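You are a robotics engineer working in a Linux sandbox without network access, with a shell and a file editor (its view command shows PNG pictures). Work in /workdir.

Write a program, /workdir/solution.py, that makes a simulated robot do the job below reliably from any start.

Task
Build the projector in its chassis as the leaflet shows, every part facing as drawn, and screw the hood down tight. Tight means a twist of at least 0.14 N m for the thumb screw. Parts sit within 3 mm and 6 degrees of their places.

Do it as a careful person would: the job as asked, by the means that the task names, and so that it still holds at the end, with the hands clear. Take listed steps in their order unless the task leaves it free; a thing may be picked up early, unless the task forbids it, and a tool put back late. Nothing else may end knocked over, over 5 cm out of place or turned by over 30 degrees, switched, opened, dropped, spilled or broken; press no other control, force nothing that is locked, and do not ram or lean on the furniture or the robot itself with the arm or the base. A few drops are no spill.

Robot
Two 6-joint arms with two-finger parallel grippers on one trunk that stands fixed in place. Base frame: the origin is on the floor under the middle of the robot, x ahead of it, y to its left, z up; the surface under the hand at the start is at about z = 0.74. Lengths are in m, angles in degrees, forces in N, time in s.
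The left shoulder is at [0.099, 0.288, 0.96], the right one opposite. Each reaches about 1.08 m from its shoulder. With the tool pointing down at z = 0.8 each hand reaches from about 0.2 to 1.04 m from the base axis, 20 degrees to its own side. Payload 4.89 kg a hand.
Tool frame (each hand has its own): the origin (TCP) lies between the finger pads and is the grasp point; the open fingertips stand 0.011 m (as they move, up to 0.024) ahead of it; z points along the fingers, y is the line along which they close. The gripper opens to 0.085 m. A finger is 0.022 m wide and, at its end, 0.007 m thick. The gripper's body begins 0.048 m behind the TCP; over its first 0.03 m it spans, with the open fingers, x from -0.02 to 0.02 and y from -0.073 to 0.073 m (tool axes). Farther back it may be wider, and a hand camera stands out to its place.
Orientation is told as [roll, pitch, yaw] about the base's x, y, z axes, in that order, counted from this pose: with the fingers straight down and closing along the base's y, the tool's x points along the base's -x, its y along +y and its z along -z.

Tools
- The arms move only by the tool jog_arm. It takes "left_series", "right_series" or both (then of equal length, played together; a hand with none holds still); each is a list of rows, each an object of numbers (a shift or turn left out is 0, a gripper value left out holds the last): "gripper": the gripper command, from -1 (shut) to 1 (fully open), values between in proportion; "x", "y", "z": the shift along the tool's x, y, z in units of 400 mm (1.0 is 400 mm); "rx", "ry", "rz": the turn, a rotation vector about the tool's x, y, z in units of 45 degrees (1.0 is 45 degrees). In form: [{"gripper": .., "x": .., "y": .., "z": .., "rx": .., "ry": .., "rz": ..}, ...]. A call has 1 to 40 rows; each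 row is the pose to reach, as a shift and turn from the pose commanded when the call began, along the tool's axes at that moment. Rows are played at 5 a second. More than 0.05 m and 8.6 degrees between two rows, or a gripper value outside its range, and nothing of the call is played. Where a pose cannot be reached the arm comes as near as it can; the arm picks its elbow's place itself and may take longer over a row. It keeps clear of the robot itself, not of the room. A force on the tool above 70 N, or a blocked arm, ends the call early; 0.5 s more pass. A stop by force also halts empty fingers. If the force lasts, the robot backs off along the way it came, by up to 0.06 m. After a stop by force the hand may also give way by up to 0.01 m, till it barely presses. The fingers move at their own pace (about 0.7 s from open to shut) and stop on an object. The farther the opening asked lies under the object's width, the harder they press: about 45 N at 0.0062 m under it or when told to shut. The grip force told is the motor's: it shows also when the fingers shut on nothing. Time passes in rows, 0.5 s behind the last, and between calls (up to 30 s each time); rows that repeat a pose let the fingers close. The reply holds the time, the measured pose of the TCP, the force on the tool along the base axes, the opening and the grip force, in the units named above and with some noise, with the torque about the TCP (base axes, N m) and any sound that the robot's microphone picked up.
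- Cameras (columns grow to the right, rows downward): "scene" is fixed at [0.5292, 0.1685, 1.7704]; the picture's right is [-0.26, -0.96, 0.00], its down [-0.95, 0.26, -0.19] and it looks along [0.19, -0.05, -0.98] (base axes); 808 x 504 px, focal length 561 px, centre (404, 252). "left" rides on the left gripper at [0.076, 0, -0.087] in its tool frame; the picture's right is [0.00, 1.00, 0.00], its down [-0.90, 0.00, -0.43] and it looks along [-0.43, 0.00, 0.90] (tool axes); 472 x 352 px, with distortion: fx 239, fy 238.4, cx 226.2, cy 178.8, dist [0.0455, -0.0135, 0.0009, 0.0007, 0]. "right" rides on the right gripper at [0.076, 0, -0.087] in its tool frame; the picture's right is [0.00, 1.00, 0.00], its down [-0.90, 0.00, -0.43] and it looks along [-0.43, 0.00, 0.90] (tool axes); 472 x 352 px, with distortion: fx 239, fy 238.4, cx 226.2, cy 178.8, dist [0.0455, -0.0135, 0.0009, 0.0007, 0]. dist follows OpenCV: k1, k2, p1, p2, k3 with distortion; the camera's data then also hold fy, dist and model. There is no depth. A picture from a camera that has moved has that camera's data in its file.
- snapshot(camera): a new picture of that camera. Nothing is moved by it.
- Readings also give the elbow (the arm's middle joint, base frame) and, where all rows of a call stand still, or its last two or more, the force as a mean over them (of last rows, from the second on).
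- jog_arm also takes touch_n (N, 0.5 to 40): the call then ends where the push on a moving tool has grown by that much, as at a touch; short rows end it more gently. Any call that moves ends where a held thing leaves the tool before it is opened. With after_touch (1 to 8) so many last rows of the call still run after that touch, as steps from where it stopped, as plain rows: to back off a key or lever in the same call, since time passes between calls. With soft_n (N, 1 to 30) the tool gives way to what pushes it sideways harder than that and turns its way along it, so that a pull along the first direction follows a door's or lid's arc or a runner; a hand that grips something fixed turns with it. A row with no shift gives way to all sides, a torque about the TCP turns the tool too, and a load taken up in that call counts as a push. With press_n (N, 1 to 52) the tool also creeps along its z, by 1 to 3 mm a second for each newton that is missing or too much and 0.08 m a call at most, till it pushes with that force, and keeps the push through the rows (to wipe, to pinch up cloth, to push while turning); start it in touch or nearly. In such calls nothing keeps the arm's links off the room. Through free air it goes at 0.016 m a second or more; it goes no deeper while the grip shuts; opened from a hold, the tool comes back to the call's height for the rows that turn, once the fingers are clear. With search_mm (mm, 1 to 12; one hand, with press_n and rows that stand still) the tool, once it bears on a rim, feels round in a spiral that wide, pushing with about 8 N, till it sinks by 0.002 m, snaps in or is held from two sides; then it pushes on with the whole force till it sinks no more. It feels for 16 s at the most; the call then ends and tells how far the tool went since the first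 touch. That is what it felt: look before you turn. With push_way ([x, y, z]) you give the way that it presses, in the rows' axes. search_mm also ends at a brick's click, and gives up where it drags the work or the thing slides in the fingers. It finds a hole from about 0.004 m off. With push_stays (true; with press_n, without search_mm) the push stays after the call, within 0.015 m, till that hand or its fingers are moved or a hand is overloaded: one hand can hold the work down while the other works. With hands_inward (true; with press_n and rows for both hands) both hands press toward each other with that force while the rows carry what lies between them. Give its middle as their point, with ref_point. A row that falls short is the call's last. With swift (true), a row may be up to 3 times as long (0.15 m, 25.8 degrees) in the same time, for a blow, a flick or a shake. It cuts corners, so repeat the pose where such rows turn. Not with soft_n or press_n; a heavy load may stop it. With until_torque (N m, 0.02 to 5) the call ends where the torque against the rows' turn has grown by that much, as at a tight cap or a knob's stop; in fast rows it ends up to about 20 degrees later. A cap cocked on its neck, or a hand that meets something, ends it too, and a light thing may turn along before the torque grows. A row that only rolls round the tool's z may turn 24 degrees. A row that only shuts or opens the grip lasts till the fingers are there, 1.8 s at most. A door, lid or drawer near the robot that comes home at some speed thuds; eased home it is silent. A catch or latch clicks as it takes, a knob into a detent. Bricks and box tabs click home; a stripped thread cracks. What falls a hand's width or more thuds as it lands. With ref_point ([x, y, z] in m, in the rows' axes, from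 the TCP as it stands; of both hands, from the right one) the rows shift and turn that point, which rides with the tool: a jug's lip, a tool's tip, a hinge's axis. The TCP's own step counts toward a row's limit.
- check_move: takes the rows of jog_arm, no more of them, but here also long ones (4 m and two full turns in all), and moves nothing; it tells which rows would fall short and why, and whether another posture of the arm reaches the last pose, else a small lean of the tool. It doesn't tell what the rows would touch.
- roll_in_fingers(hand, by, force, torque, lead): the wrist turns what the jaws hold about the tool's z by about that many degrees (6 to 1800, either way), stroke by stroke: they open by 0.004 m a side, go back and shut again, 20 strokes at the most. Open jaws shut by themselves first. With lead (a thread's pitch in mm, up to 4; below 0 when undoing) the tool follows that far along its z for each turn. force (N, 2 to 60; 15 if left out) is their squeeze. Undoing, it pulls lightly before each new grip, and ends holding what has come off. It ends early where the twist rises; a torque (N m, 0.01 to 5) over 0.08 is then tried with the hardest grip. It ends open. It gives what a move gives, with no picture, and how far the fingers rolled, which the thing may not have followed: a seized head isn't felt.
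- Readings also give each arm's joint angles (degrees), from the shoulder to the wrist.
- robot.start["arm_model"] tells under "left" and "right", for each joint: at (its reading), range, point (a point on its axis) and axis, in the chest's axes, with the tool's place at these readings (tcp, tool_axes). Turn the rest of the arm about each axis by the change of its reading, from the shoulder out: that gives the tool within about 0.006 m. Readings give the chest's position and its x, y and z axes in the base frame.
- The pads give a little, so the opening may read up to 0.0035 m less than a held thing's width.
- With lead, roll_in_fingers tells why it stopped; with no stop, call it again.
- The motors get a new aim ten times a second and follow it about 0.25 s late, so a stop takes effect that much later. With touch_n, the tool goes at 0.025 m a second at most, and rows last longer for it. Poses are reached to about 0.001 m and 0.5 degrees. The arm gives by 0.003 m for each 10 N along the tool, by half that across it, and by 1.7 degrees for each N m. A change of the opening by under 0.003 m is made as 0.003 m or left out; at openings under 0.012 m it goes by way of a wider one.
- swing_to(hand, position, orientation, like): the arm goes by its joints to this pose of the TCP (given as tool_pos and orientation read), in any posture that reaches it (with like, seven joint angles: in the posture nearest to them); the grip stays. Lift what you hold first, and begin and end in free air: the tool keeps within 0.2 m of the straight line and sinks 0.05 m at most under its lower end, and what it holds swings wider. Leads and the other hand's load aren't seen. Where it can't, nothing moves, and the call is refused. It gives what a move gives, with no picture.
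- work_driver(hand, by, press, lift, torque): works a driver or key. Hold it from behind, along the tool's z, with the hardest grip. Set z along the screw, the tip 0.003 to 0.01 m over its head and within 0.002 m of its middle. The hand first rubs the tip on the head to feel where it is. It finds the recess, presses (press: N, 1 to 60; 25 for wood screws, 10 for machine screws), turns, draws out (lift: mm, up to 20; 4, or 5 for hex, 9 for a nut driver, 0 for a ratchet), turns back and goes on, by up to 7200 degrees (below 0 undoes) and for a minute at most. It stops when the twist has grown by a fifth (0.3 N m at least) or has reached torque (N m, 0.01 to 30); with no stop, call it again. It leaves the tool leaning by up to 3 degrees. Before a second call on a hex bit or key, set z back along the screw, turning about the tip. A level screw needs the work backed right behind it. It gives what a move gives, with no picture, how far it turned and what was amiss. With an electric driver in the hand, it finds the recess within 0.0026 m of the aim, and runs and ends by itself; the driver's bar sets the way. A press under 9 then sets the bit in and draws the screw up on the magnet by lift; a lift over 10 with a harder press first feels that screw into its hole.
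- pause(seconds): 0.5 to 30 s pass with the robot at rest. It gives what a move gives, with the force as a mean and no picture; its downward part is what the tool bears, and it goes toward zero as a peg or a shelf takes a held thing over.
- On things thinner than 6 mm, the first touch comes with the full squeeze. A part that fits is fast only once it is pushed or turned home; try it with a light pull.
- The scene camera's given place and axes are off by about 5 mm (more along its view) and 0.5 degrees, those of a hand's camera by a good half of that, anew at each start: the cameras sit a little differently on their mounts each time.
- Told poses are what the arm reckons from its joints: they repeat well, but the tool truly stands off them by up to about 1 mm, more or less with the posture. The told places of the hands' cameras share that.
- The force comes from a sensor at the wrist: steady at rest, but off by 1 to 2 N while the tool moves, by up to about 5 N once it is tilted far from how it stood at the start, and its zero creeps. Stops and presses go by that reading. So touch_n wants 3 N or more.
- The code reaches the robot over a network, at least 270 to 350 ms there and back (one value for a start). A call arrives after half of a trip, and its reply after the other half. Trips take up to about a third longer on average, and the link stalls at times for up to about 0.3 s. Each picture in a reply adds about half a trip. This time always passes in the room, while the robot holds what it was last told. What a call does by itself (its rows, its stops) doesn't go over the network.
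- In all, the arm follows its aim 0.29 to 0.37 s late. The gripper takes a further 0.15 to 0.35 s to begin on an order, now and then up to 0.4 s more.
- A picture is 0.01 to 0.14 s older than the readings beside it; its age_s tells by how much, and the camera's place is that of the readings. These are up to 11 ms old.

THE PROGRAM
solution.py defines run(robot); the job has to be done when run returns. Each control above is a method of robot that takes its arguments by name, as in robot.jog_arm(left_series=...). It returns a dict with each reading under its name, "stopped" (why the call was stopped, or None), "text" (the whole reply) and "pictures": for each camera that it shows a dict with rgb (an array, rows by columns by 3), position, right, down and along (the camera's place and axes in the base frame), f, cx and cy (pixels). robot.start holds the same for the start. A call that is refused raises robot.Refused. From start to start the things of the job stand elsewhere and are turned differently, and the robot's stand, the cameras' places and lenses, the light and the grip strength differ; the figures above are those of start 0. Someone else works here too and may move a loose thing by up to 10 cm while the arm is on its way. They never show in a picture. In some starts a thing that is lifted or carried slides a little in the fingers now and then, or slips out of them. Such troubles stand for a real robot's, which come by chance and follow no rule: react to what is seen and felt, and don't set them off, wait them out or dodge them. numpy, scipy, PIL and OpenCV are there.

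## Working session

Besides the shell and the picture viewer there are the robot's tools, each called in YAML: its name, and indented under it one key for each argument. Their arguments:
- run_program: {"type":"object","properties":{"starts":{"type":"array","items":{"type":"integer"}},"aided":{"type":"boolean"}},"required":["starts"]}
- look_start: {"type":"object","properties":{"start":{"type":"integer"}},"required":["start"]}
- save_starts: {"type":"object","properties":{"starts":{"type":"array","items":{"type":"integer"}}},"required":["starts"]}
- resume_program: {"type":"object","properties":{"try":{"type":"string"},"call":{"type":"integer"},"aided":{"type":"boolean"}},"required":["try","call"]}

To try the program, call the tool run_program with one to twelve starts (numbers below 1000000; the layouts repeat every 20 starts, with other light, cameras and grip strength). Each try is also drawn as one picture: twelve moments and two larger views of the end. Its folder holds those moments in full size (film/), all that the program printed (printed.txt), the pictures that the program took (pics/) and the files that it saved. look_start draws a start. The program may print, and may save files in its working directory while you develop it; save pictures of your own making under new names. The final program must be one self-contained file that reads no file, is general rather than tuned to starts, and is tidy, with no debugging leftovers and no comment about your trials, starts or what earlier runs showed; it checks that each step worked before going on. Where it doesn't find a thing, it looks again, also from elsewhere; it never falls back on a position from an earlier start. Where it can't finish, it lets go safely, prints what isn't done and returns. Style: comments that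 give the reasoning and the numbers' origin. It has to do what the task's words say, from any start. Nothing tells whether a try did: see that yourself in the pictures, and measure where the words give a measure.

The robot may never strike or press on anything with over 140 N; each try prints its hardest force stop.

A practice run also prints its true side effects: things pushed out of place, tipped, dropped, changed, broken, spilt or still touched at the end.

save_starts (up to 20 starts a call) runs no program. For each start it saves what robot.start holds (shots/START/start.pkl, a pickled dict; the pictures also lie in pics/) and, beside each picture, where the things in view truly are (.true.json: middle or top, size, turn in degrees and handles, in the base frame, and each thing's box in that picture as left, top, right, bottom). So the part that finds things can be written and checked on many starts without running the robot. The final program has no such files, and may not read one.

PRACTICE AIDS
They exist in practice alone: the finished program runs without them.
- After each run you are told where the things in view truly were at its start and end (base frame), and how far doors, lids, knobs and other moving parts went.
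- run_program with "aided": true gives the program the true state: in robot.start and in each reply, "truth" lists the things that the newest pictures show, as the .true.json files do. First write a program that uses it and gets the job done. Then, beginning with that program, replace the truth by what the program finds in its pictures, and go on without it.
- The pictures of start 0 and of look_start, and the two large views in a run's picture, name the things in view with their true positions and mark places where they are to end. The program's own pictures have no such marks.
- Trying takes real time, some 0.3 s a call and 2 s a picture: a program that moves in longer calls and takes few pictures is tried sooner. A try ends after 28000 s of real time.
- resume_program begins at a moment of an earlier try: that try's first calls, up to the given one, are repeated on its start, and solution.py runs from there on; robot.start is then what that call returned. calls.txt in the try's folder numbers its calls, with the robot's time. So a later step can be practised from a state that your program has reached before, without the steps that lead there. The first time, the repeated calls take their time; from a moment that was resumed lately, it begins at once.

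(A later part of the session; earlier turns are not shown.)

run_program:
  starts: [98,100,101,102,103,104,105,106,107,108,109,110]
  aided: true

```text
start 98: the program ran to its end; ended at 1334 s after 396 calls; force stops 0; side effects: none; picture: runs/025_start98/film.png
truly, at the start (base frame, m): finned lamp block middle [0.612, 0.479, 0.761], turned 39.0 degrees; blue light funnel middle [0.529, 0.339, 0.761], turned -163.0 degrees; fresnel lens middle [0.69, 0.395, 0.767], turned -90.0 degrees; picture panel middle [0.69, 0.355, 0.767], turned -90.0 degrees; fresnel lens middle [0.69, 0.275, 0.767], turned -90.0 degrees; fold mirror middle [0.69, 0.315, 0.767], turned -90.0 degrees; lens unit middle [0.44, 0.198, 0.76], turned -99.0 degrees; cooling fan middle [0.723, 0.117, 0.76], turned -8.0 degrees; driver board middle [0.69, 0.235, 0.765], turned -90.0 degrees; projector hood middle [0.656, -0.21, 0.774], turned 79.0 degrees; thumb screw middle [0.47, 0.123, 0.751], turned -138.0 degrees; thumb screw middle [0.449, 0.014, 0.751], turned -80.0 degrees; projector chassis middle [0.63, 0.07, 0.772], turned -90.0 degrees; projector leaflet middle [0.904, 0.05, 0.873], turned -99.0 degrees
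truly, at the end (base frame, m): lens unit middle [0.579, 0.002, 0.77], turned -90.0 degrees; projector hood middle [0.631, 0.07, 0.784], turned -90.0 degrees; thumb screw middle [0.682, -0.015, 0.802], turned -177.0 degrees; thumb screw middle [0.578, 0.155, 0.802], turned 131.0 degrees

start 100: the program ran to its end; ended at 6072 s after 2058 calls; force stops 0; side effects: none; picture: runs/025_start100/film.png
truly, at the start (base frame, m): finned lamp block middle [0.961, 0.376, 0.761], turned -176.0 degrees; blue light funnel middle [0.695, 0.247, 0.761], turned -15.0 degrees; fresnel lens middle [0.89, 0.395, 0.767], turned -90.0 degrees; picture panel middle [0.89, 0.355, 0.767], turned -90.0 degrees; fresnel lens middle [0.89, 0.275, 0.767], turned -90.0 degrees; fold mirror middle [0.89, 0.315, 0.767], turned -90.0 degrees; lens unit middle [0.653, 0.133, 0.76], turned -25.0 degrees; cooling fan middle [0.742, -0.078, 0.76], turned 175.0 degrees; driver board middle [0.89, 0.235, 0.765], turned -90.0 degrees; projector hood middle [0.753, -0.225, 0.774], turned -17.0 degrees; thumb screw middle [0.622, 0.029, 0.751], turned -15.0 degrees; thumb screw middle [0.821, -0.084, 0.751], turned 81.0 degrees
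truly, at the end (base frame, m): lens unit middle [0.779, 0.002, 0.77], turned -90.0 degrees; projector hood middle [0.831, 0.071, 0.784], turned -90.0 degrees; thumb screw middle [0.882, -0.015, 0.807], turned 130.0 degrees; thumb screw middle [0.791, 0.166, 0.809], turned 152.0 degrees

start 101: the program ran to its end; ended at 1373 s after 399 calls; force stops 0; side effects: none; picture: runs/025_start101/film.png
truly, at the start (base frame, m): finned lamp block middle [0.941, 0.302, 0.761], turned -82.0 degrees; blue light funnel middle [0.659, -0.035, 0.761], turned 151.0 degrees; fresnel lens middle [0.84, 0.295, 0.767], turned -90.0 degrees; picture panel middle [0.84, 0.255, 0.767], turned -90.0 degrees; fresnel lens middle [0.84, 0.175, 0.767], turned -90.0 degrees; fold mirror middle [0.84, 0.215, 0.767], turned -90.0 degrees; lens unit middle [0.717, 0.124, 0.76], turned 142.0 degrees; cooling fan middle [0.763, 0.231, 0.76], turned -116.0 degrees; driver board middle [0.84, 0.135, 0.765], turned -90.0 degrees; projector hood middle [0.775, -0.332, 0.774], turned 17.0 degrees; thumb screw middle [0.578, -0.03, 0.751], turned -42.0 degrees; thumb screw middle [0.622, -0.242, 0.751], turned 137.0 degrees; projector chassis middle [0.78, -0.03, 0.772], turned -90.0 degrees; projector leaflet middle [1.026, -0.147, 0.873], turned -86.0 degrees
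truly, at the end (base frame, m): finned lamp block middle [0.808, 0.046, 0.771], turned -90.0 degrees; blue light funnel middle [0.808, 0.009, 0.771], turned -90.0 degrees; fresnel lens middle [0.808, -0.024, 0.772], turned 90.0 degrees; picture panel middle [0.808, -0.045, 0.772], turned -90.0 degrees; fresnel lens middle [0.808, -0.066, 0.772], turned 90.0 degrees; fold mirror middle [0.808, -0.099, 0.772], turned -45.0 degrees; lens unit middle [0.728, -0.098, 0.77], turned -90.0 degrees; cooling fan middle [0.746, 0.026, 0.77], turned 90.0 degrees; driver board middle [0.734, -0.032, 0.77], turned 0.0 degrees; projector hood middle [0.78, -0.03, 0.784], turned -90.0 degrees; thumb screw middle [0.728, 0.055, 0.802], turned -148.0 degrees; thumb screw middle [0.832, -0.115, 0.802], turned -166.0 degrees

start 102: the program ran to its end; ended at 1336 s after 400 calls; force stops 0; side effects: none; picture: runs/025_start102/film.png
truly, at the start (base frame, m): finned lamp block middle [1.031, 0.251, 0.761], turned 38.0 degrees; blue light funnel middle [0.669, 0.376, 0.761], turned -148.0 degrees; fresnel lens middle [0.84, 0.345, 0.767], turned -90.0 degrees; picture panel middle [0.84, 0.305, 0.767], turned -90.0 degrees; fresnel lens middle [0.84, 0.225, 0.767], turned -90.0 degrees; fold mirror middle [0.84, 0.265, 0.767], turned -90.0 degrees; lens unit middle [0.575, 0.051, 0.76], turned -29.0 degrees; cooling fan middle [0.88, 0.097, 0.76], turned -33.0 degrees; driver board middle [0.84, 0.185, 0.765], turned -90.0 degrees; projector hood middle [0.695, -0.289, 0.774], turned -69.0 degrees; thumb screw middle [0.759, 0.258, 0.751], turned -54.0 degrees; thumb screw middle [0.635, 0.029, 0.751], turned -179.0 degrees; projector chassis middle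 [0.78, 0.02, 0.772], turned -90.0 degrees
truly, at the end (base frame, m): lens unit middle [0.729, -0.048, 0.77], turned -90.0 degrees; projector hood middle [0.781, 0.02, 0.784], turned -90.0 degrees; thumb screw middle [0.728, 0.105, 0.802], turned 137.0 degrees; thumb screw middle [0.832, -0.065, 0.802], turned -166.0 degrees

start 103: the program ran to its end; ended at 1448 s after 450 calls; force stops 0; side effects: none; picture: runs/025_start103/film.png
truly, at the start (base frame, m): finned lamp block middle [0.579, 0.3, 0.761], turned -98.0 degrees; blue light funnel middle [0.673, 0.496, 0.761], turned 88.0 degrees; fresnel lens middle [0.74, 0.395, 0.767], turned -90.0 degrees; picture panel middle [0.74, 0.355, 0.767], turned -90.0 degrees; fresnel lens middle [0.74, 0.275, 0.767], turned -90.0 degrees; fold mirror middle [0.74, 0.315, 0.767], turned -90.0 degrees; lens unit middle [0.831, 0.381, 0.76], turned 26.0 degrees; cooling fan middle [0.618, 0.391, 0.76], turned 42.0 degrees; driver board middle [0.74, 0.235, 0.765], turned -90.0 degrees; projector hood middle [0.569, -0.166, 0.774], turned 171.0 degrees; thumb screw middle [0.552, 0.118, 0.751], turned 112.0 degrees; thumb screw middle [0.459, 0.008, 0.751], turned 58.0 degrees; projector chassis middle [0.68, 0.07, 0.772], turned -90.0 degrees; projector leaflet middle [0.95, 0.016, 0.873], turned -96.0 degrees
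truly, at the end (base frame, m): lens unit middle [0.629, 0.002, 0.77], turned -90.0 degrees; projector hood middle [0.68, 0.07, 0.784], turned -90.0 degrees; thumb screw middle [0.732, -0.015, 0.802], turned 131.0 degrees; thumb screw middle [0.628, 0.155, 0.802], turned 131.0 degrees

start 104: the program ran to its end; ended at 1333 s after 399 calls; force stops 0; side effects: none; picture: runs/025_start104/film.png
truly, at the start (base frame, m): finned lamp block middle [0.503, 0.208, 0.761], turned 71.0 degrees; blue light funnel middle [0.639, 0.321, 0.761], turned -75.0 degrees; fresnel lens middle [0.74, 0.395, 0.767], turned -90.0 degrees; picture panel middle [0.74, 0.355, 0.767], turned -90.0 degrees; fresnel lens middle [0.74, 0.275, 0.767], turned -90.0 degrees; fold mirror middle [0.74, 0.315, 0.767], turned -90.0 degrees; lens unit middle [0.562, 0.317, 0.76], turned 103.0 degrees; cooling fan middle [0.746, -0.076, 0.76], turned 61.0 degrees; driver board middle [0.74, 0.235, 0.765], turned -90.0 degrees; projector hood middle [0.663, -0.268, 0.774], turned -177.0 degrees; thumb screw middle [0.494, -0.123, 0.751], turned 6.0 degrees; thumb screw middle [0.496, 0.111, 0.751], turned 167.0 degrees; projector chassis middle [0.68, 0.07, 0.772], turned -90.0 degrees
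truly, at the end (base frame, m): lens unit middle [0.628, 0.002, 0.77], turned -90.0 degrees; projector hood middle [0.68, 0.071, 0.784], turned -90.0 degrees; thumb screw middle [0.628, 0.155, 0.802], turned -147.0 degrees; thumb screw middle [0.732, -0.015, 0.802], turned -166.0 degrees

start 105: the program ran to its end; ended at 1781 s after 699 calls; force stops 0; side effects: none; picture: runs/025_start105/film.png
truly, at the start (base frame, m): finned lamp block middle [0.635, 0.174, 0.761], turned -126.0 degrees; blue light funnel middle [0.905, 0.319, 0.761], turned -36.0 degrees; fresnel lens middle [0.79, 0.345, 0.767], turned -90.0 degrees; picture panel middle [0.79, 0.305, 0.767], turned -90.0 degrees; fresnel lens middle [0.79, 0.225, 0.767], turned -90.0 degrees; fold mirror middle [0.79, 0.265, 0.767], turned -90.0 degrees; lens unit middle [0.522, -0.034, 0.76], turned -110.0 degrees; cooling fan middle [0.531, 0.079, 0.76], turned 1.0 degrees; driver board middle [0.79, 0.185, 0.765], turned -90.0 degrees; projector hood middle [0.69, -0.331, 0.774], turned -174.0 degrees; thumb screw middle [0.618, 0.062, 0.751], turned -89.0 degrees; thumb screw middle [0.659, 0.271, 0.751], turned 15.0 degrees; projector chassis middle [0.73, 0.02, 0.772], turned -90.0 degrees; projector leaflet middle [0.969, -0.021, 0.873], turned -94.0 degrees
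truly, at the end (base frame, m): finned lamp block middle [0.758, 0.096, 0.771], turned -90.0 degrees; blue light funnel middle [0.758, 0.059, 0.771], turned -90.0 degrees; fresnel lens middle [0.758, 0.026, 0.772], turned 90.0 degrees; picture panel middle [0.758, 0.005, 0.772], turned 90.0 degrees; fresnel lens middle [0.759, -0.016, 0.772], turned 90.0 degrees; fold mirror middle [0.758, -0.048, 0.772], turned -45.0 degrees; lens unit middle [0.678, -0.048, 0.77], turned -89.0 degrees; cooling fan middle [0.696, 0.076, 0.77], turned 90.0 degrees; driver board middle [0.684, 0.018, 0.77], turned 0.0 degrees; projector hood middle [0.687, -0.322, 0.774], turned -166.0 degrees; thumb screw middle [0.618, 0.062, 0.751], turned -89.0 degrees; thumb screw middle [0.659, 0.271, 0.751], turned 15.0 degrees

start 106: the program ran to its end; ended at 1308 s after 400 calls; force stops 0; side effects: none; picture: runs/025_start106/film.png
truly, at the start (base frame, m): finned lamp block middle [0.617, 0.183, 0.761], turned 128.0 degrees; blue light funnel middle [0.82, 0.35, 0.761], turned 91.0 degrees; fresnel lens middle [0.74, 0.295, 0.767], turned -90.0 degrees; picture panel middle [0.74, 0.255, 0.767], turned -90.0 degrees; fresnel lens middle [0.74, 0.175, 0.767], turned -90.0 degrees; fold mirror middle [0.74, 0.215, 0.767], turned -90.0 degrees; lens unit middle [0.48, 0.027, 0.76], turned 134.0 degrees; cooling fan middle [0.573, 0.112, 0.76], turned 178.0 degrees; driver board middle [0.74, 0.135, 0.765], turned -90.0 degrees; projector hood middle [0.674, -0.315, 0.774], turned 176.0 degrees; thumb screw middle [0.551, -0.033, 0.751], turned 75.0 degrees; thumb screw middle [0.487, -0.237, 0.751], turned 165.0 degrees; projector chassis middle [0.68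, -0.03, 0.772], turned -90.0 degrees; projector leaflet middle [0.923, -0.11, 0.873], turned -92.0 degrees
truly, at the end (base frame, m): finned lamp block middle [0.707, 0.046, 0.771], turned -90.0 degrees; blue light funnel middle [0.707, 0.009, 0.771], turned -90.0 degrees; fresnel lens middle [0.708, -0.024, 0.772], turned -90.0 degrees; picture panel middle [0.707, -0.045, 0.772], turned 90.0 degrees; fresnel lens middle [0.708, -0.066, 0.772], turned 90.0 degrees; fold mirror middle [0.708, -0.098, 0.772], turned -45.0 degrees; lens unit middle [0.628, -0.098, 0.77], turned -90.0 degrees; cooling fan middle [0.645, 0.026, 0.77], turned 90.0 degrees; driver board middle [0.633, -0.032, 0.77], turned 0.0 degrees; projector hood middle [0.679, -0.029, 0.784], turned -90.0 degrees; thumb screw middle [0.731, -0.115, 0.802], turned -150.0 degrees; thumb screw middle [0.628, 0.055, 0.802], turned -136.0 degrees

start 107: the program ran to its end; ended at 1300 s after 397 calls; force stops 0; side effects: none; picture: runs/025_start107/film.png
truly, at the start (base frame, m): finned lamp block middle [0.6, 0.187, 0.761], turned -173.0 degrees; blue light funnel middle [0.829, 0.383, 0.761], turned 103.0 degrees; fresnel lens middle [0.79, 0.295, 0.767], turned -90.0 degrees; picture panel middle [0.79, 0.255, 0.767], turned -90.0 degrees; fresnel lens middle [0.79, 0.175, 0.767], turned -90.0 degrees; fold mirror middle [0.79, 0.215, 0.767], turned -90.0 degrees; lens unit middle [0.55, 0.05, 0.76], turned -48.0 degrees; cooling fan middle [0.63, -0.057, 0.76], turned -31.0 degrees; driver board middle [0.79, 0.135, 0.765], turned -90.0 degrees; projector hood middle [0.788, -0.327, 0.774], turned -75.0 degrees; thumb screw middle [0.666, -0.199, 0.751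], turned -92.0 degrees; thumb screw middle [0.532, -0.248, 0.751], turned -87.0 degrees; projector chassis middle [0.73, -0.03, 0.772], turned -90.0 degrees
truly, at the end (base frame, m): finned lamp block middle [0.757, 0.046, 0.771], turned -90.0 degrees; blue light funnel middle [0.758, 0.009, 0.771], turned -90.0 degrees; fresnel lens middle [0.759, -0.066, 0.772], turned -90.0 degrees; picture panel middle [0.758, -0.045, 0.772], turned -90.0 degrees; fresnel lens middle [0.758, -0.024, 0.772], turned -90.0 degrees; fold mirror middle [0.759, -0.098, 0.772], turned -45.0 degrees; lens unit middle [0.679, -0.099, 0.77], turned -90.0 degrees; cooling fan middle [0.696, 0.025, 0.77], turned 91.0 degrees; driver board middle [0.684, -0.033, 0.77], turned 1.0 degrees; projector hood middle [0.73, -0.03, 0.784], turned -90.0 degrees; thumb screw middle [0.782, -0.115, 0.802], turned -170.0 degrees; thumb screw middle [0.678, 0.054, 0.802], turned -148.0 degrees

start 108: the program ran to its end; ended at 1412 s after 428 calls; force stops 0; side effects: none; picture: runs/025_start108/film.png
truly, at the start (base frame, m): finned lamp block middle [0.69, 0.049, 0.761], turned -45.0 degrees; blue light funnel middle [0.657, -0.066, 0.761], turned 175.0 degrees; fresnel lens middle [0.84, 0.195, 0.767], turned -90.0 degrees; picture panel middle [0.84, 0.155, 0.767], turned -90.0 degrees; fresnel lens middle [0.84, 0.075, 0.767], turned -90.0 degrees; fold mirror middle [0.84, 0.115, 0.767], turned -90.0 degrees; lens unit middle [0.745, 0.185, 0.76], turned -149.0 degrees; cooling fan middle [0.775, 0.052, 0.76], turned 98.0 degrees; driver board middle [0.84, 0.035, 0.765], turned -90.0 degrees; projector hood middle [0.789, -0.498, 0.774], turned 164.0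 degrees; thumb screw middle [0.601, -0.352, 0.751], turned -101.0 degrees; thumb screw middle [0.906, -0.18, 0.751], turned 110.0 degrees; projector chassis middle [0.78, -0.13, 0.772], turned -90.0 degrees
truly, at the end (base frame, m): finned lamp block middle [0.807, -0.054, 0.771], turned -90.0 degrees; blue light funnel middle [0.807, -0.091, 0.771], turned -90.0 degrees; fresnel lens middle [0.807, -0.166, 0.772], turned -90.0 degrees; picture panel middle [0.807, -0.145, 0.772], turned -90.0 degrees; fresnel lens middle [0.807, -0.124, 0.772], turned -90.0 degrees; fold mirror middle [0.807, -0.198, 0.772], turned -45.0 degrees; lens unit middle [0.727, -0.198, 0.77], turned -90.0 degrees; cooling fan middle [0.745, -0.074, 0.77], turned -90.0 degrees; driver board middle [0.733, -0.132, 0.77], turned 0.0 degrees; projector hood middle [0.78, -0.13, 0.784], turned -90.0 degrees; thumb screw middle [0.728, -0.045, 0.802], turned -167.0 degrees; thumb screw middle [0.832, -0.215, 0.802], turned -170.0 degrees

start 109: the program ran to its end; ended at 1400 s after 434 calls; force stops 0; side effects: none; picture: runs/025_start109/film.png
truly, at the start (base frame, m): finned lamp block middle [0.529, 0.058, 0.761], turned 178.0 degrees; blue light funnel middle [0.694, 0.205, 0.761], turned -125.0 degrees; fresnel lens middle [0.79, 0.245, 0.767], turned -90.0 degrees; picture panel middle [0.79, 0.205, 0.767], turned -90.0 degrees; fresnel lens middle [0.79, 0.125, 0.767], turned -90.0 degrees; fold mirror middle [0.79, 0.165, 0.767], turned -90.0 degrees; lens unit middle [0.553, -0.08, 0.76], turned -155.0 degrees; cooling fan middle [0.661, 0.115, 0.76], turned 26.0 degrees; driver board middle [0.79, 0.085, 0.765], turned -90.0 degrees;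 projector hood middle [0.715, -0.349, 0.774], turned 72.0 degrees; thumb screw middle [0.531, -0.254, 0.751], turned -138.0 degrees; thumb screw middle [0.846, -0.055, 0.751], turned -143.0 degrees; projector chassis middle [0.73, -0.08, 0.772], turned -90.0 degrees
truly, at the end (base frame, m): finned lamp block middle [0.757, -0.004, 0.771], turned -90.0 degrees; blue light funnel middle [0.758, -0.041, 0.771], turned -90.0 degrees; fresnel lens middle [0.758, -0.116, 0.772], turned -90.0 degrees; picture panel middle [0.758, -0.095, 0.772], turned -90.0 degrees; fresnel lens middle [0.758, -0.074, 0.772], turned -90.0 degrees; fold mirror middle [0.758, -0.148, 0.772], turned -45.0 degrees; lens unit middle [0.678, -0.148, 0.77], turned -90.0 degrees; cooling fan middle [0.696, -0.024, 0.77], turned -90.0 degrees; driver board middle [0.684, -0.082, 0.77], turned 0.0 degrees; projector hood middle [0.73, -0.08, 0.784], turned -90.0 degrees; thumb screw middle [0.678, 0.005, 0.802], turned -153.0 degrees; thumb screw middle [0.782, -0.165, 0.802], turned -171.0 degrees

start 110: the program ran to its end; ended at 1408 s after 430 calls; force stops 0; side effects: none; picture: runs/025_start110/film.png
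truly, at the start (base frame, m): finned lamp block middle [0.957, 0.176, 0.761], turned -92.0 degrees; blue light funnel middle [0.696, 0.078, 0.761], turned -121.0 degrees; fresnel lens middle [0.79, 0.245, 0.767], turned -90.0 degrees; picture panel middle [0.79, 0.205, 0.767], turned -90.0 degrees; fresnel lens middle [0.79, 0.125, 0.767], turned -90.0 degrees; fold mirror middle [0.79, 0.165, 0.767], turned -90.0 degrees; lens unit middle [0.552, 0.036, 0.76], turned -84.0 degrees; cooling fan middle [0.52, -0.116, 0.76], turned -41.0 degrees; driver board middle [0.79, 0.085, 0.765], turned -90.0 degrees; projector hood middle [0.703, -0.438, 0.774], turned 171.0 degrees; thumb screw middle [0.704, -0.241, 0.751], turned -76.0 degrees; thumb screw middle [0.774, -0.277, 0.751], turned -177.0 degrees; projector chassis middle [0.73, -0.08, 0.772], turned -90.0 degrees
truly, at the end (base frame, m): finned lamp block middle [0.758, -0.003, 0.771], turned -90.0 degrees; blue light funnel middle [0.758, -0.041, 0.771], turned -90.0 degrees; fresnel lens middle [0.758, -0.074, 0.772], turned 90.0 degrees; picture panel middle [0.758, -0.095, 0.772], turned 90.0 degrees; fresnel lens middle [0.758, -0.116, 0.772], turned -90.0 degrees; fold mirror middle [0.759, -0.148, 0.772], turned -45.0 degrees; lens unit middle [0.678, -0.148, 0.77], turned -89.0 degrees; cooling fan middle [0.695, -0.024, 0.77], turned 90.0 degrees; driver board middle [0.684, -0.082, 0.77], turned 1.0 degrees; projector hood middle [0.73, -0.08, 0.784], turned -90.0 degrees; thumb screw middle [0.782, -0.165, 0.802], turned -156.0 degrees; thumb screw middle [0.678, 0.005, 0.802], turned -151.0 degrees
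```

```bash
cd /workdir; for d in runs/025_*; do echo == $d; grep -E "PRINT|CRASH" $d/log.txt | cut -c1-170 | head -24; done
```

```text
== runs/025_start100
[367  1027s c 295] PRINT Setback in trying to look for the second thumb screw: the second thumb screw is nowhere to be seen.
[541  1545s c 452] PRINT Setback in trying to look for the first thumb screw: the first thumb screw is nowhere to be seen.
[616  1759s c 490] PRINT Setback in trying to fit the hood: the hood is nowhere to be seen.
[673  1920s c 503] PRINT Setback in trying to fit the hood: the hood does not go down.
[752  2180s c 610] PRINT Setback in trying to look for the funnel: the funnel is nowhere to be seen.
[902  2625s c 749] PRINT Setback in trying to look for the hood: the hood is nowhere to be seen.
[1001  2892s c 799] PRINT Setback in trying to fit the hood: the hood is nowhere to be seen.
[1067  3123s c 925] PRINT Setback in trying to look for the funnel: the funnel is nowhere to be seen.
[1133  3293s c 951] PRINT Setback in trying to fit the hood: the hood is nowhere to be seen.
[1202  3536s c1071] PRINT Setback in trying to look for the funnel: the funnel is nowhere to be seen.
[1213  3566s c1072] PRINT Setback in trying to fit the hood: the hood is not where it was.
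[1276  3730s c1107] PRINT Setback in trying to look for the hood: the hood is nowhere to be seen.
[1339  3947s c1205] PRINT Setback in trying to look for the funnel: the funnel is nowhere to be seen.
[1430  4235s c1310] PRINT Setback in trying to look for the second thumb screw: the second thumb screw is nowhere to be seen.
[1536  4513s c1350] PRINT Setback in trying to fit the hood: the hood is nowhere to be seen.
[1602  4692s c1384] PRINT Setback in trying to fit the hood: the hood is nowhere to be seen.
[1668  4864s c1416] PRINT Setback in trying to fit the hood: the hood is nowhere to be seen.
[1877  5459s c1528] PRINT Setback in trying to fit the second thumb screw: the second thumb screw is not where it was.
[1956  5683s c1564] PRINT Setback in trying to fit the second thumb screw: the second thumb screw has slipped out of the fingers.
[2057  6060s c1752] PRINT Setback in trying to fit the second thumb screw: the second thumb screw is nowhere to be seen.
[2058  6072s c1752] PRINT Not done: fit the second thumb screw, tighten the first thumb screw, tighten the second thumb screw.
== runs/025_start101
[399  1372s c 216] PRINT The projector is built and its hood is screwed down tight.
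== runs/025_start102
[400  1336s c 212] PRINT The projector is built and its hood is screwed down tight.
== runs/025_start103
[ 64   196s c 131] PRINT Setback in trying to fit the lamp: the lamp has slipped out of the fingers.
[450  1448s c 212] PRINT The projector is built and its hood is screwed down tight.
== runs/025_start104
[399  1333s c 193] PRINT The projector is built and its hood is screwed down tight.
== runs/025_start105
[188   511s c 162] PRINT Setback in trying to fit the mirror: the mirror has slipped out of the fingers.
[358   930s c 194] PRINT Setback in trying to fit the hood: the hood has slipped out of the fingers.
[486  1277s c 260] PRINT Setback in trying to fit the hood: the hood does not go down.
[598  1545s c 287] PRINT Setback in trying to fit the first fresnel lens: the fingers have not closed on the first fresnel lens as they should.
[638  1634s c 297] PRINT Setback in trying to fit the first fresnel lens: no grip leads the first fresnel lens to its seat.
[642  1643s c 299] PRINT Setback in trying to fit the first fresnel lens: no grip leads the first fresnel lens to its seat.
[646  1653s c 300] PRINT Setback in trying to fit the first fresnel lens: no grip leads the first fresnel lens to its seat.
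[650  1663s c 302] PRINT Setback in trying to fit the first fresnel lens: no grip leads the first fresnel lens to its seat.
[654  1672s c 304] PRINT Setback in trying to fit the first fresnel lens: no grip leads the first fresnel lens to its seat.
[658  1680s c 305] PRINT Setback in trying to fit the first fresnel lens: no grip leads the first fresnel lens to its seat.
[662  1690s c 307] PRINT Setback in trying to fit the first fresnel lens: no grip leads the first fresnel lens to its seat.
[666  1698s c 309] PRINT Setback in trying to fit the first fresnel lens: no grip leads the first fresnel lens to its seat.
[670  1708s c 310] PRINT Setback in trying to fit the first fresnel lens: no grip leads the first fresnel lens to its seat.
[674  1716s c 312] PRINT Setback in trying to fit the first fresnel lens: no grip leads the first fresnel lens to its seat.
[678  1726s c 313] PRINT Setback in trying to fit the first fresnel lens: no grip leads the first fresnel lens to its seat.
[682  1736s c 315] PRINT Setback in trying to fit the first fresnel lens: no grip leads the first fresnel lens to its seat.
[686  1746s c 317] PRINT Setback in trying to fit the first fresnel lens: no grip leads the first fresnel lens to its seat.
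[690  1756s c 319] PRINT Setback in trying to fit the first fresnel lens: no grip leads the first fresnel lens to its seat.
[694  1765s c 320] PRINT Setback in trying to fit the first fresnel lens: no grip leads the first fresnel lens to its seat.
[698  1774s c 322] PRINT Setback in trying to fit the first fresnel lens: no grip leads the first fresnel lens to its seat.
[699  1781s c 322] PRINT Not done: fit the first fresnel lens, fit the second fresnel lens, fit the fan, fit the hood, fit the first thumb screw, fit the second thumb scr
== runs/025_start106
[400  1308s c 175] PRINT The projector is built and its hood is screwed down tight.
== runs/025_start107
[397  1299s c 242] PRINT The projector is built and its hood is screwed down tight.
== runs/025_start108
[428  1412s c 210] PRINT The projector is built and its hood is screwed down tight.
== runs/025_start109
[434  1400s c 169] PRINT The projector is built and its hood is screwed down tight.
== runs/025_start110
[430  1407s c 200] PRINT The projector is built and its hood is screwed down tight.
== runs/025_start98
[396  1334s c 192] PRINT The projector is built and its hood is screwed down tight.
```

```bash
cd /workdir/dev; cat src/70_builder.py
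```

```text
# ---------------------------------------------------------------------------
# Building
# ---------------------------------------------------------------------------

TORQUE = 0.2        # N m, which has to be felt: the task's 0.14 and a margin for the wrist sensor's error
LAST_NIP = 0.26     # N m, tried on top of that; it is about what a weak grip passes on before the pads slip
IN_SEAT = 2.5       # what stands on the mouth of its guides is at least twice as high over its seat
ON_TABLE = 8        # a load that has turned in the fingers may seem so much higher than it is
MOST_STEPS, MOST_SETBACKS, MOST_ASIDES = 150, 20, 5     # a job without any trouble takes under 30 steps


class Builder:
    def __init__(self, robot):
        self.world = World(robot)
        self.scout = Scout(self.world)
        self.leg = None     # the carry under way,
        self.origin = None  # and the pose from which it began
        self.clearing = []  # the things to be moved aside, in order, to free one that is cornered

    def gape(self, thing, tool, width):
        """How far the fingers can stand off a thing in this place."""
        relief = self.world.relief(thing)
        return next((gape for gape in (8, 5) if relief.hand_lack(tool[None], gripper(width, gape), TIGHT) <= 0), GAPE)

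    def take(self, thing, leg):
        """Grips a thing and draws it out of its place."""
        arm, scout = leg.arm, self.scout

        def approach(back):
            tool = thing.pose @ leg.grip
            return moved(tool, back * way_out(tool))

        gape = self.gape(thing, approach(0), leg.width)
        scout.travel(arm, scout.raised(arm, approach(35)))
        arm.open_to(leg.width + 2 * gape)
        # A last look from right above shows whether it is still there.
        if not scout.refit(thing, [scout.view()]) or thing.state:
            raise Setback(f'the {thing.name} is not where it was')
        if arm.feel(approach(35), 5) > 4 or arm.feel(approach(0), 4) > 3:
            arm.follow([approach(35)], 8)
            raise Setback(f'the fingers meet something on their way to the {thing.name}')
        arm.open_to(leg.width - SQUEEZE)
        if abs(arm.gap - leg.width) > 2:
            arm.let_go(max(gape + (leg.width - arm.gap) / 2, 2))
            raise Setback(f'the fingers have not closed on the {thing.name} as they should')
        # The pads centre and square the thing; along them it stays as the hand has really come to stand.
        shift, turn = difference(pose(), inverse(arm.pose) @ approach(0))
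        arm.load, arm.width = thing, arm.gap
        arm.hold = pose(shift * (1, 0, 1), turn * (0, 1, 0)) @ inverse(leg.grip)
        self.leg, self.origin = leg, thing.pose
        arm.follow([moved(arm.pose, 35 * way_out(arm.pose))], 8)

    def check_hold(self, arm, view):
        """Corrects the load's pose in the fingers by a picture."""
        thing = arm.load
        others = self.world.bodies(thing)

        def fitted(guess, doubt=(1, 1, 4, 3, 3, 3), reaches=FROM_AFAR):
            return Sighting(thing.shape, fit(thing.shape, guess, [view], others, doubt, reaches), [view], others)

        # One picture tells little about the distance, so the grip is trusted unless the load has plainly slid.
        kept = fitted(thing.pose, (0.3,) * 6, FROM_NEAR)
        slid = max(fitted(moved(thing.pose, -drop * Z)) for drop in (0, 5, 10, 15))
        plainly = slid.score > kept.score + 0.1 * abs(slid.score) and max(apart(slid.pose, kept.pose)) > 2
        found = slid if plainly else kept
        if found.votes < 0.1:
            # If not even its colours are in place, it has swung about the pads.
            pads = arm.pose @ pose((fingertip(arm.gap) - 6) * Z)
            found = max(found, *map(fitted, pads @ turns_about(Y, 30) @ inverse(pads) @ thing.pose))
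        thing.pose = found.pose
        arm.hold = inverse(arm.pose) @ thing.pose

    def put(self, thing, leg):
        """Carries the load to the leg's goal, lowers it till it stands, and lets go."""
        arm, scout, goal = leg.arm, self.scout, leg.goal

        def stuck():
            return thing.pose[2, 3] > goal[2, 3] + (IN_SEAT if leg.final else ON_TABLE)

        planned = goal @ inverse(arm.hold)
        scout.travel(arm, scout.raised(arm, planned))
        # Load and seat show in one picture, so the camera's errors cancel.
        view = scout.view()
        self.check_hold(arm, view)
        if leg.final and thing.kind is not HOOD:
            seat = inverse(thing.holder.pose) @ goal
            # A hand that holds a screw sees the hood too flatly to tell how that is turned.
            scout.refit(thing.holder, [view], ARM_ERROR if thing.kind is SCREW else WITHIN_PLAY)
            goal = thing.holder.pose @ seat
        tool = goal @ inverse(arm.hold)
        mouth = moved(tool, self.world.relief().lack(carry(goal, thing.shape.skin), 2, 4) * Z)
        # Whether the load has slid or not, it stands before the hand is this low.
        bottom = moved(tool, (min(planned[2, 3] - tool[2, 3], 0) - 3) * Z)
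        at_mouth = arm.feel(mouth, 5) < 4
        if at_mouth:
            arm.settle(mouth)
            # A touch on a chamfer stops the hand as well; a slightly firmer push slides off it.
            for force in (6, 9, 12):
                arm.feel(bottom, 1.5, force)
                if not stuck():
                    break
        if stuck():
            self.check_hold(arm, scout.view())
        if stuck() and at_mouth and leg.final:
            arm.wriggle_down(8, 3)
        if stuck():
            arm.follow([scout.raised(arm, arm.pose)], 8)
            raise Setback(f'the {thing.name} does not go down')
        # What isn't put down on one of its sides may topple.
        thing.tumbled = (thing.kind.sides @ goal[2, :3]).max() < 0.99 and not leg.final
        arm.let_go(self.gape(thing, arm.pose, leg.width))

    def put_back(self, thing):
        """Gets rid of a load that won't go where it should: back where it was, or onto the bare table."""
        world, leg = self.world, self.leg
        place, self.origin = self.origin, None
        if place is None or apart(place, world.chassis.pose)[0] < 130:
            places = world.resting_places(thing)
            held = Grips(leg.grip[None], np.array([leg.width]), np.zeros(1))
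            costs = [grip_costs(world.relief(), thing.kind, held, place)[world.arms.index(leg.arm), 0]
                     + LOT.uniform(0, 0.2) for place in places]
            if not np.isfinite(costs).any():
                raise Setback(f'there is no place to put the {thing.name} down')
            place = places[np.argmin(costs)]
        self.put(thing, leg._replace(goal=place, final=False))

    def advance(self, thing, aside=False):
        """Looks where a thing is and carries it one leg of the way to its seat, or aside onto the bare table."""
        world, scout = self.world, self.scout
        if apart(scout.arm.pose, thing.pose)[0] > 120:
            scout.arm = world.nearer_arm(thing)
        # The hood hides its seat while it is carried, so that is looked at beforehand.
        closing = thing is world.hood and not (aside or world.covered())
        for _ in range(2):
            if closing:
                scout.refit(world.chassis, scout.look_round(world.chassis, 2))
            scout.locate(thing)
            if (thing.seated and not aside) or (closing and world.unclear()):
                return
            leg = plan(world, thing, scout.arm, aside)
            # Each arm errs in its own way, so the one that carries looks for itself.
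            if leg.arm is scout.arm:
                break
            scout.arm = leg.arm
        thing.seated = False
        try:
            self.take(thing, leg)
            self.put(thing, leg)
        except Setback:
            world.disturb(thing)
            if thing.state != ASTRAY:
                thing.mishaps.append(leg.grip)
            raise

    def move_aside(self, thing):
        thing.asides += 1
        self.advance(thing, aside=True)
        self.clearing = [other for other in self.clearing if other is not thing]

    def turning_pose(self, screw):
        """The arm and the tool pose to turn a screw with: upright, or leaning as little as the reach needs."""
        head = np.r_[(screw.holder.pose @ screw.seat)[:2, 3], screw.pose[2, 3]]
        relief = self.world.relief(screw)
        arms = sorted(self.world.arms, key=lambda arm: arm is not self.scout.arm)
        for lean, arm in itertools.product(range(9), arms):
            outward = unit((head - shoulder_of(arm.side)) * (1, 1, 0))
            along = unit(np.tan(np.radians(lean)) * outward - Z)
            # The pads end 4 past the middle of the head, and so keep off the hood when it is down.
            tools = np.array([aimed(head + (4 - fingertip(HEAD_WIDTH)) * along, along, spin)
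                              for spin in range(0, 360, 10)])
            # With the last joint in its middle there is room for strokes either way.
            tool = tools[np.argmin(np.abs(posture(arm.side, tools).roll))]
            if (posture(arm.side, self.scout.raised(arm, tool)[None]).stretch < FULL_STRETCH - 8
                    and relief.hand_lack(tools, gripper(HEAD_WIDTH, 4), TIGHT).max() <= 0):
                return arm, tool
        raise Setback(f'no hand can turn the {screw.name}')

    def tighten(self, screw):
        """Turns a screw that stands in its post till it takes the torque, and sees that its head is down."""
        scout = self.scout
        scout.arm = self.turning_pose(screw)[0]
        scout.locate(screw)
        if not screw.seated:
            return
        arm, tool = self.turning_pose(screw)
        scout.travel(arm, scout.raised(arm, tool))
        arm.open_to(HEAD_WIDTH + 14)
        if arm.feel(tool, 4) > 3:
            raise Setback(f'the fingers meet something on their way to the {screw.name}')
        # Each call makes about two turns; the thread has six and a quarter.
        for _ in range(6):
            arm.settle(tool)
            stop = arm.call(arm.robot.roll_in_fingers, hand=arm.name, by=800, lead=PITCH, torque=TORQUE)['stopped']
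            if stop:
                break
            tool = moved(tool, (arm.pose[2, 3] - tool[2, 3]) * Z)
        felt = 'torque asked' in (stop or '')
        if felt:
            arm.call(arm.robot.roll_in_fingers, hand=arm.name, by=30, lead=PITCH, torque=LAST_NIP)
        arm.let_go(GAPE)
        scout.locate(screw)
        height = carry(inverse(screw.holder.pose), screw.pose[:3, 3])[2] - SCREW_HOME
        if not felt or not screw.seated or height > 1.5:
            raise Setback(f'the {screw.name} has not come tight ({stop})')
        screw.tight = True

    def unfinished(self):
        """The job's steps that are left, in their order, each as words, a method and the thing that it takes."""
        world = self.world
        return ([('fit', self.advance, thing) for thing in world.loose if not thing.seated]
                + [('tighten', self.tighten, screw) for screw in world.screws if not screw.tight])

    def errands(self):
        """What has to be seen to before the job goes on, in the same form."""
        world = self.world
        hindering = self.clearing + [screw for screw in world.screws if world.cramped(screw)]
        return ([('put down', self.put_back, arm.load) for arm in world.arms if arm.load]
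                + [('look for', self.scout.locate, thing) for thing in world.unclear()]
                + [('move aside', self.move_aside, thing) for thing in hindering if thing.asides < MOST_ASIDES])

    def build(self):
        self.scout.take_stock()
        setbacks = 0
        for _ in range(MOST_STEPS):
            steps = self.errands() + self.unfinished()
            if not steps or setbacks == MOST_SETBACKS:
                break
            words, step, thing = steps[0]
            try:
                step(thing)
            except Setback as setback:
                print(f'Setback in trying to {words} the {thing.name}: {setback}.')
                setbacks += 1
                if isinstance(setback, Cornered):
                    self.clearing = [*self.world.in_the_way(thing), thing, *self.clearing]

    def stand_clear(self):
        """Lowers any load till it rests, lets go of it, and takes the hands away."""
        for arm in self.world.arms:
            with suppress(Setback):
                if arm.load:
                    drop = self.world.relief().lack(carry(arm.load.pose, arm.load.shape.skin), 0, -3)
                    arm.feel(moved(arm.pose, min(drop, 0) * Z), 3)
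                    arm.let_go(GAPE)
            with suppress(Setback):
                self.scout.park(arm)


def run(robot):
    builder = Builder(robot)
    try:
        builder.build()
    except Exception as trouble:    # whatever it is, the hands still have to come clear
        print(f'Giving up: {trouble}.')
    builder.stand_clear()
    left = [f'{words} the {thing.name}' for words, _, thing in builder.unfinished()]
    print(f'Not done: {", ".join(left)}.' if left else 'The projector is built and its hood is screwed down tight.')
```

```bash
cd /workdir/dev; W=170 ./lg 025:100 255 545 'reply' | cut -c1-175 | head -70
```

```text
256 hold (-.6 -2.3 -.4|-.8 -1.8 -.2) ERR(-.2 1.4 -1.7 yaw 1 tilt 2/2)
256 refit chassis (-1.5 -.7 -.1|0 0 -.5) ERR(-1.1 -.5 .3 yaw -1)
263 hold (-.3 -.1 -.2|0 .1 0) ERR(-.7 1.6 -1.4 yaw 0 tilt 0/1)
264 let go fan in seat (-3.9 -.3 -1.6|1.8 -.4 179.5) F [-5. -.8 8.3] gape 5 ERR(-.8 2.7 -1.3 yaw -0 tilt 1/1)
271 ALARM second thumb screw [463.1, .03, .36] ERR(.8 -.5 -.6 yaw 110 tilt 90/90)
271 seen fan 2 r (795 125.6 768.6|-75.9 70.4 -62.9) s1312 v0.44 e0.65 w0.46 ERR(-1 -.4 -1.4 yaw -175 tilt 96/0)
271 refit chassis (-.4 .2 -.7|0 0 -.2) ERR(-.5 -1.3 -.3 yaw -1)
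271 seated False fan (-.4 -1.3 -1.1|.1 -9.5 -174.5)
271 plan fan left width 12 final lean 6->0 tip [. . 4.]
277 seen fan 2 l (796.8 125.6 771.2|0 0 89.9) s1898 v0.52 e0.81 w0.70 ERR(.8 -.4 1.2 yaw 1)
277 refit chassis (1.2 .9 1.3|0 0 .6) ERR(.7 -.4 1 yaw -0)
277 seated True fan (.1 -.1 .2|0 0 -179.9)
281 seen second thumb screw 2 l (820.6 -91.7 751.5|63.4 -72.8 63.4) s1499 v0.66 e0.96 w0.95 ERR(.8 .4 .5 yaw 170 tilt 90/90)
286 ALARM board [856.23, -.21, .51] ERR(2.9 -1 .1 yaw 0 tilt 3/0)
286 refit chassis (-2.2 -1.4 -.6|0 0 -1) ERR(-1.5 -1.8 .4 yaw -1)
288 ALARM second thumb screw [466.52, -.26, .45] ERR(.8 .4 .5 yaw 170 tilt 90/90)
290 seen hood 2 r (750 -226.4 764.7|1 -.7 -17.7) s49864 v0.99 e0.70 w0.45 ERR(-3.1 -1.6 -.4 yaw -1 tilt 1/0)
294 seen board 2 r (784.7 69.4 761.2|.8 -3 -.3) s1466 v0.72 e0.74 w0.73 ERR(.9 1.4 -8.8 yaw -0 tilt 3/0)
294 refit chassis (1.3 .6 -.8|0 0 .6) ERR(-.1 -1.3 -.3 yaw -1)
294 seated False board (.9 2.1 -8.5|.8 -2.9 .3)
298 seen second thumb screw 2 r (818.2 -92.4 747.4|63.7 -65.8 68.9) s649 v0.51 e0.63 w0.60 UNSURE ERR(-2.4 -.3 -4.3 yaw -4 tilt 85/90)
300 ALARM picture panel [571.89, -.33, .56] ERR(1.8 -.2 .6 yaw 0)
300 ALARM first thumb screw [155, -.82, .74] ERR(.9 -.8 .4 yaw 180 tilt 90/90)
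300 seen second thumb screw 3 r (818.4 -91.4 747.5|69.7 -69 69.7) s575 v0.46 e0.52 w0.39 UNSURE ERR(-2.7 .7 -3.5 yaw 6 tilt 90/90)
302 seen second thumb screw 4 r (816.6 -85.9 746.1|66.7 -75.5 61.7) s933 v0.44 e0.57 w0.17 UNSURE ERR(-3.3 6.1 -4.3 yaw -173 tilt 94/90)
304 seen second thumb screw 5 r (818.3 -91.3 747.8|68.9 -69.5 68.9) s885 v0.45 e0.51 w0.36 UNSURE ERR(-2.6 .8 -3.2 yaw -50 tilt 90/90)
304 study FAILED second thumb screw is not there (820.6 -91.7 751.5|63.4 -72.8 63.4) ERR(.8 .4 .5 yaw 170 tilt 90/90)
315 seen second thumb screw 2 r (814.3 -92.4 744.6|60.5 -69.9 64) s792 v0.51 e0.70 w0.41 UNSURE ERR(-5.4 -.4 -6.9 yaw -6 tilt 86/90)
317 seen second thumb screw 3 r (817.8 -92 748.2|60 -58.2 76.8) s730 v0.35 e0.60 w0.59 UNSURE ERR(-3.5 -.1 -4.8 yaw 11 tilt 76/90)
319 seen second thumb screw 4 r (818.6 -91.9 748.1|61.8 -58.1 77.7) s959 v0.39 e0.59 w0.57 UNSURE ERR(-2.9 -.1 -4.8 yaw 12 tilt 77/90)
321 seen second thumb screw 5 r (819.3 -87.7 746.4|67.4 -75.8 61.9) s1360 v0.51 e0.59 w0.30 UNSURE ERR(-.7 4.4 -4 yaw -175 tilt 95/90)
321 study FAILED second thumb screw is not there (817.3 -92.3 748.1|61.1 -59 75.8) ERR(-3.9 -.4 -4.6 yaw 9 tilt 77/90)
325 seen second thumb screw 2 r (691.4 -47.2 751.1|-72.6 -29.4 -120.2) s254 v0.16 e0.64 w0.51 UNSURE ERR(64.2 -81.2 -3.7 yaw -123 tilt 62/90)
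327 seen second thumb screw 3 r (682 -48.1 746.6|4.1 -57.7 8.4) s319 v0.32 e0.49 w0.39 UNSURE ERR(66.8 -76.1 -8.7 yaw 25 tilt 58/90)
329 seen second thumb screw 4 r (687 -44.1 752.8|-1.3 -58.8 -4) s95 v0.13 e0.45 w0.37 UNSURE ERR(71.9 -73.5 -2.4 yaw 10 tilt 59/90)
331 seen second thumb screw 5 r (694.4 -52 747.6|97.2 -2.6 147.6) s95 v0.16 e0.44 w0.33 UNSURE ERR(64.9 -80.6 -6.6 yaw -170 tilt 67/90)
331 study FAILED second thumb screw is not there (693.4 -50.2 749.1|-82.3 -36.2 -109.3) ERR(66.3 -85 -4.2 yaw -115 tilt 74/90)
335 ALARM first fresnel lens [960.14, -.47, .39] ERR(1.2 .5 .8 yaw -0)
335 ALARM second fresnel lens [554.52, -.62, .63] ERR(1.5 -.2 .8 yaw 0)
335 study FAILED second thumb screw is not there (879.2 6.9 760.9|72.1 -103.6 39.9) ERR(60.7 97.4 14.2 yaw 169 tilt 121/90)
361 seen second thumb screw 2 r (818.1 -92.1 747.8|65.6 -67.1 68.5) s664 v0.51 e0.64 w0.61 UNSURE ERR(-2.6 0 -3.6 yaw -9 tilt 87/90)
363 seen second thumb screw 3 r (819.2 -90.2 749.2|68.9 -3.2 160.9) s801 v0.45 e0.64 w0.61 UNSURE ERR(-7.6 -5.6 -7.4 yaw 94 tilt 46/90)
365 seen second thumb screw 4 r (817.2 -86.3 745.5|64.5 -75 61.5) s1090 v0.48 e0.61 w0.20 UNSURE ERR(-2.6 5.7 -5.2 yaw -175 tilt 92/90)
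367 seen second thumb screw 5 r (818 -92.1 747.9|64.8 -67.2 67.3) s1092 v0.40 e0.57 w0.42 UNSURE ERR(-2.5 0 -3.6 yaw -15 tilt 86/90)
367 study FAILED second thumb screw is not there (819.7 -91.9 749.9|63.6 -72.7 63.6) ERR(-.2 .2 -1.1 yaw -178 tilt 90/90)
367 study FAILED no camera gets near second thumb screw (1179.3 -416.9 787.7|19.1 -42 46.4) ERR(362 -328.5 30.9 yaw -32 tilt 45/90)
367 study FAILED no camera gets near second thumb screw (1203.1 -418.8 770.8|24.1 -50.9 46.8) ERR(386.3 -329.7 15.1 yaw -30 tilt 55/90)
367 Setback look for second thumb screw: second thumb screw is nowhere to be seen.
369 ALARM board [419.47, -.05, .35] ERR(.9 1.4 -8.8 yaw -0 tilt 3/0)
371 ALARM second thumb screw [526.2, -.15, .47] ERR(.8 .4 .5 yaw 170 tilt 90/90)
371 seen first fresnel lens 2 r (855.3 75.2 768.2|0 0 -90) s1033 v0.30 e0.62 w0.57 UNSURE ERR(-2.7 .2 -3.8 yaw -0)
373 seen first fresnel lens 3 r (855.3 76 768.2|.4 -3.2 89.7) s1859 v0.37 e0.67 w0.57 ERR(-2.7 1 -3.8 yaw 180 tilt 3/0)
373 refit chassis (0 0 0|0 0 0) ERR(-.1 -1.3 -.3 yaw -1)
373 seated False first fresnel lens (-1.5 -2.6 -3.5|1.8 2.3 .3)
377 seen second fresnel lens 2 r (859.5 34.4 771.9|1.7 2.4 -90.4) s2123 v0.45 e0.80 w0.79 ERR(1.5 .4 -.1 yaw -0 tilt 3/0)
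377 refit chassis (.9 .9 .2|0 0 -.1) ERR(.7 -.4 -.1 yaw -1)
377 seated True second fresnel lens (-1.2 1.2 0|-.4 2.6 .2)
381 seen picture panel 2 r (855.3 53.8 767.8|-1.4 -2.1 -91.1) s2174 v0.66 e0.72 w0.67 ERR(-2.7 -1.2 -4.2 yaw -0 tilt 2/0)
381 refit chassis (0 0 0|0 0 0) ERR(.7 -.4 -.1 yaw -1)
381 seated False picture panel (.5 -3.3 -4.1|.4 -2.2 -.4)
385 seen board 2 r (784 71.3 763.5|-.2 -1.7 -.9) s1593 v0.56 e0.71 w0.66 ERR(.1 3.3 -6.5 yaw -1 tilt 2/0)
385 refit chassis (-.2 -.3 -.5|0 0 .3) ERR(.5 -.7 -.6 yaw -0)
385 seated False board (-.6 3.7 -5.9|-.2 -1.7 -.4)
389 seen first thumb screw 2 r (614.6 34.3 745.7|-12.6 -89.4 -12.6) s778 v0.51 e0.67 w0.51 ERR(.4 3.1 -5.3 yaw -1 tilt 90/90)
393 seen second thumb screw 2 r (818.4 -87.8 746.1|62.9 -73.1 62.9) s638 v0.49 e0.67 w0.45 ERR(-1.4 4.3 -4.9 yaw 177 tilt 90/90)
398 seen first fresnel lens 2 l (859.2 75.4 772.4|0 0 -90.2) s2672 v0.48 e0.90 w0.83 ERR(1.2 .4 .4 yaw -0)
398 refit chassis (.4 .2 1.2|0 0 .2) ERR(.9 -.5 .7 yaw -0)
398 seated True first fresnel lens (0 .3 -.2|0 0 0)
403 seen picture panel 2 l (859 54.8 772.5|0 0 -90.7) s2568 v0.68 e0.85 w0.84 ERR(1 -.2 .5 yaw 0)
403 refit chassis (-.1 .1 0|0 0 0) ERR(.8 -.4 .7 yaw -0)
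```

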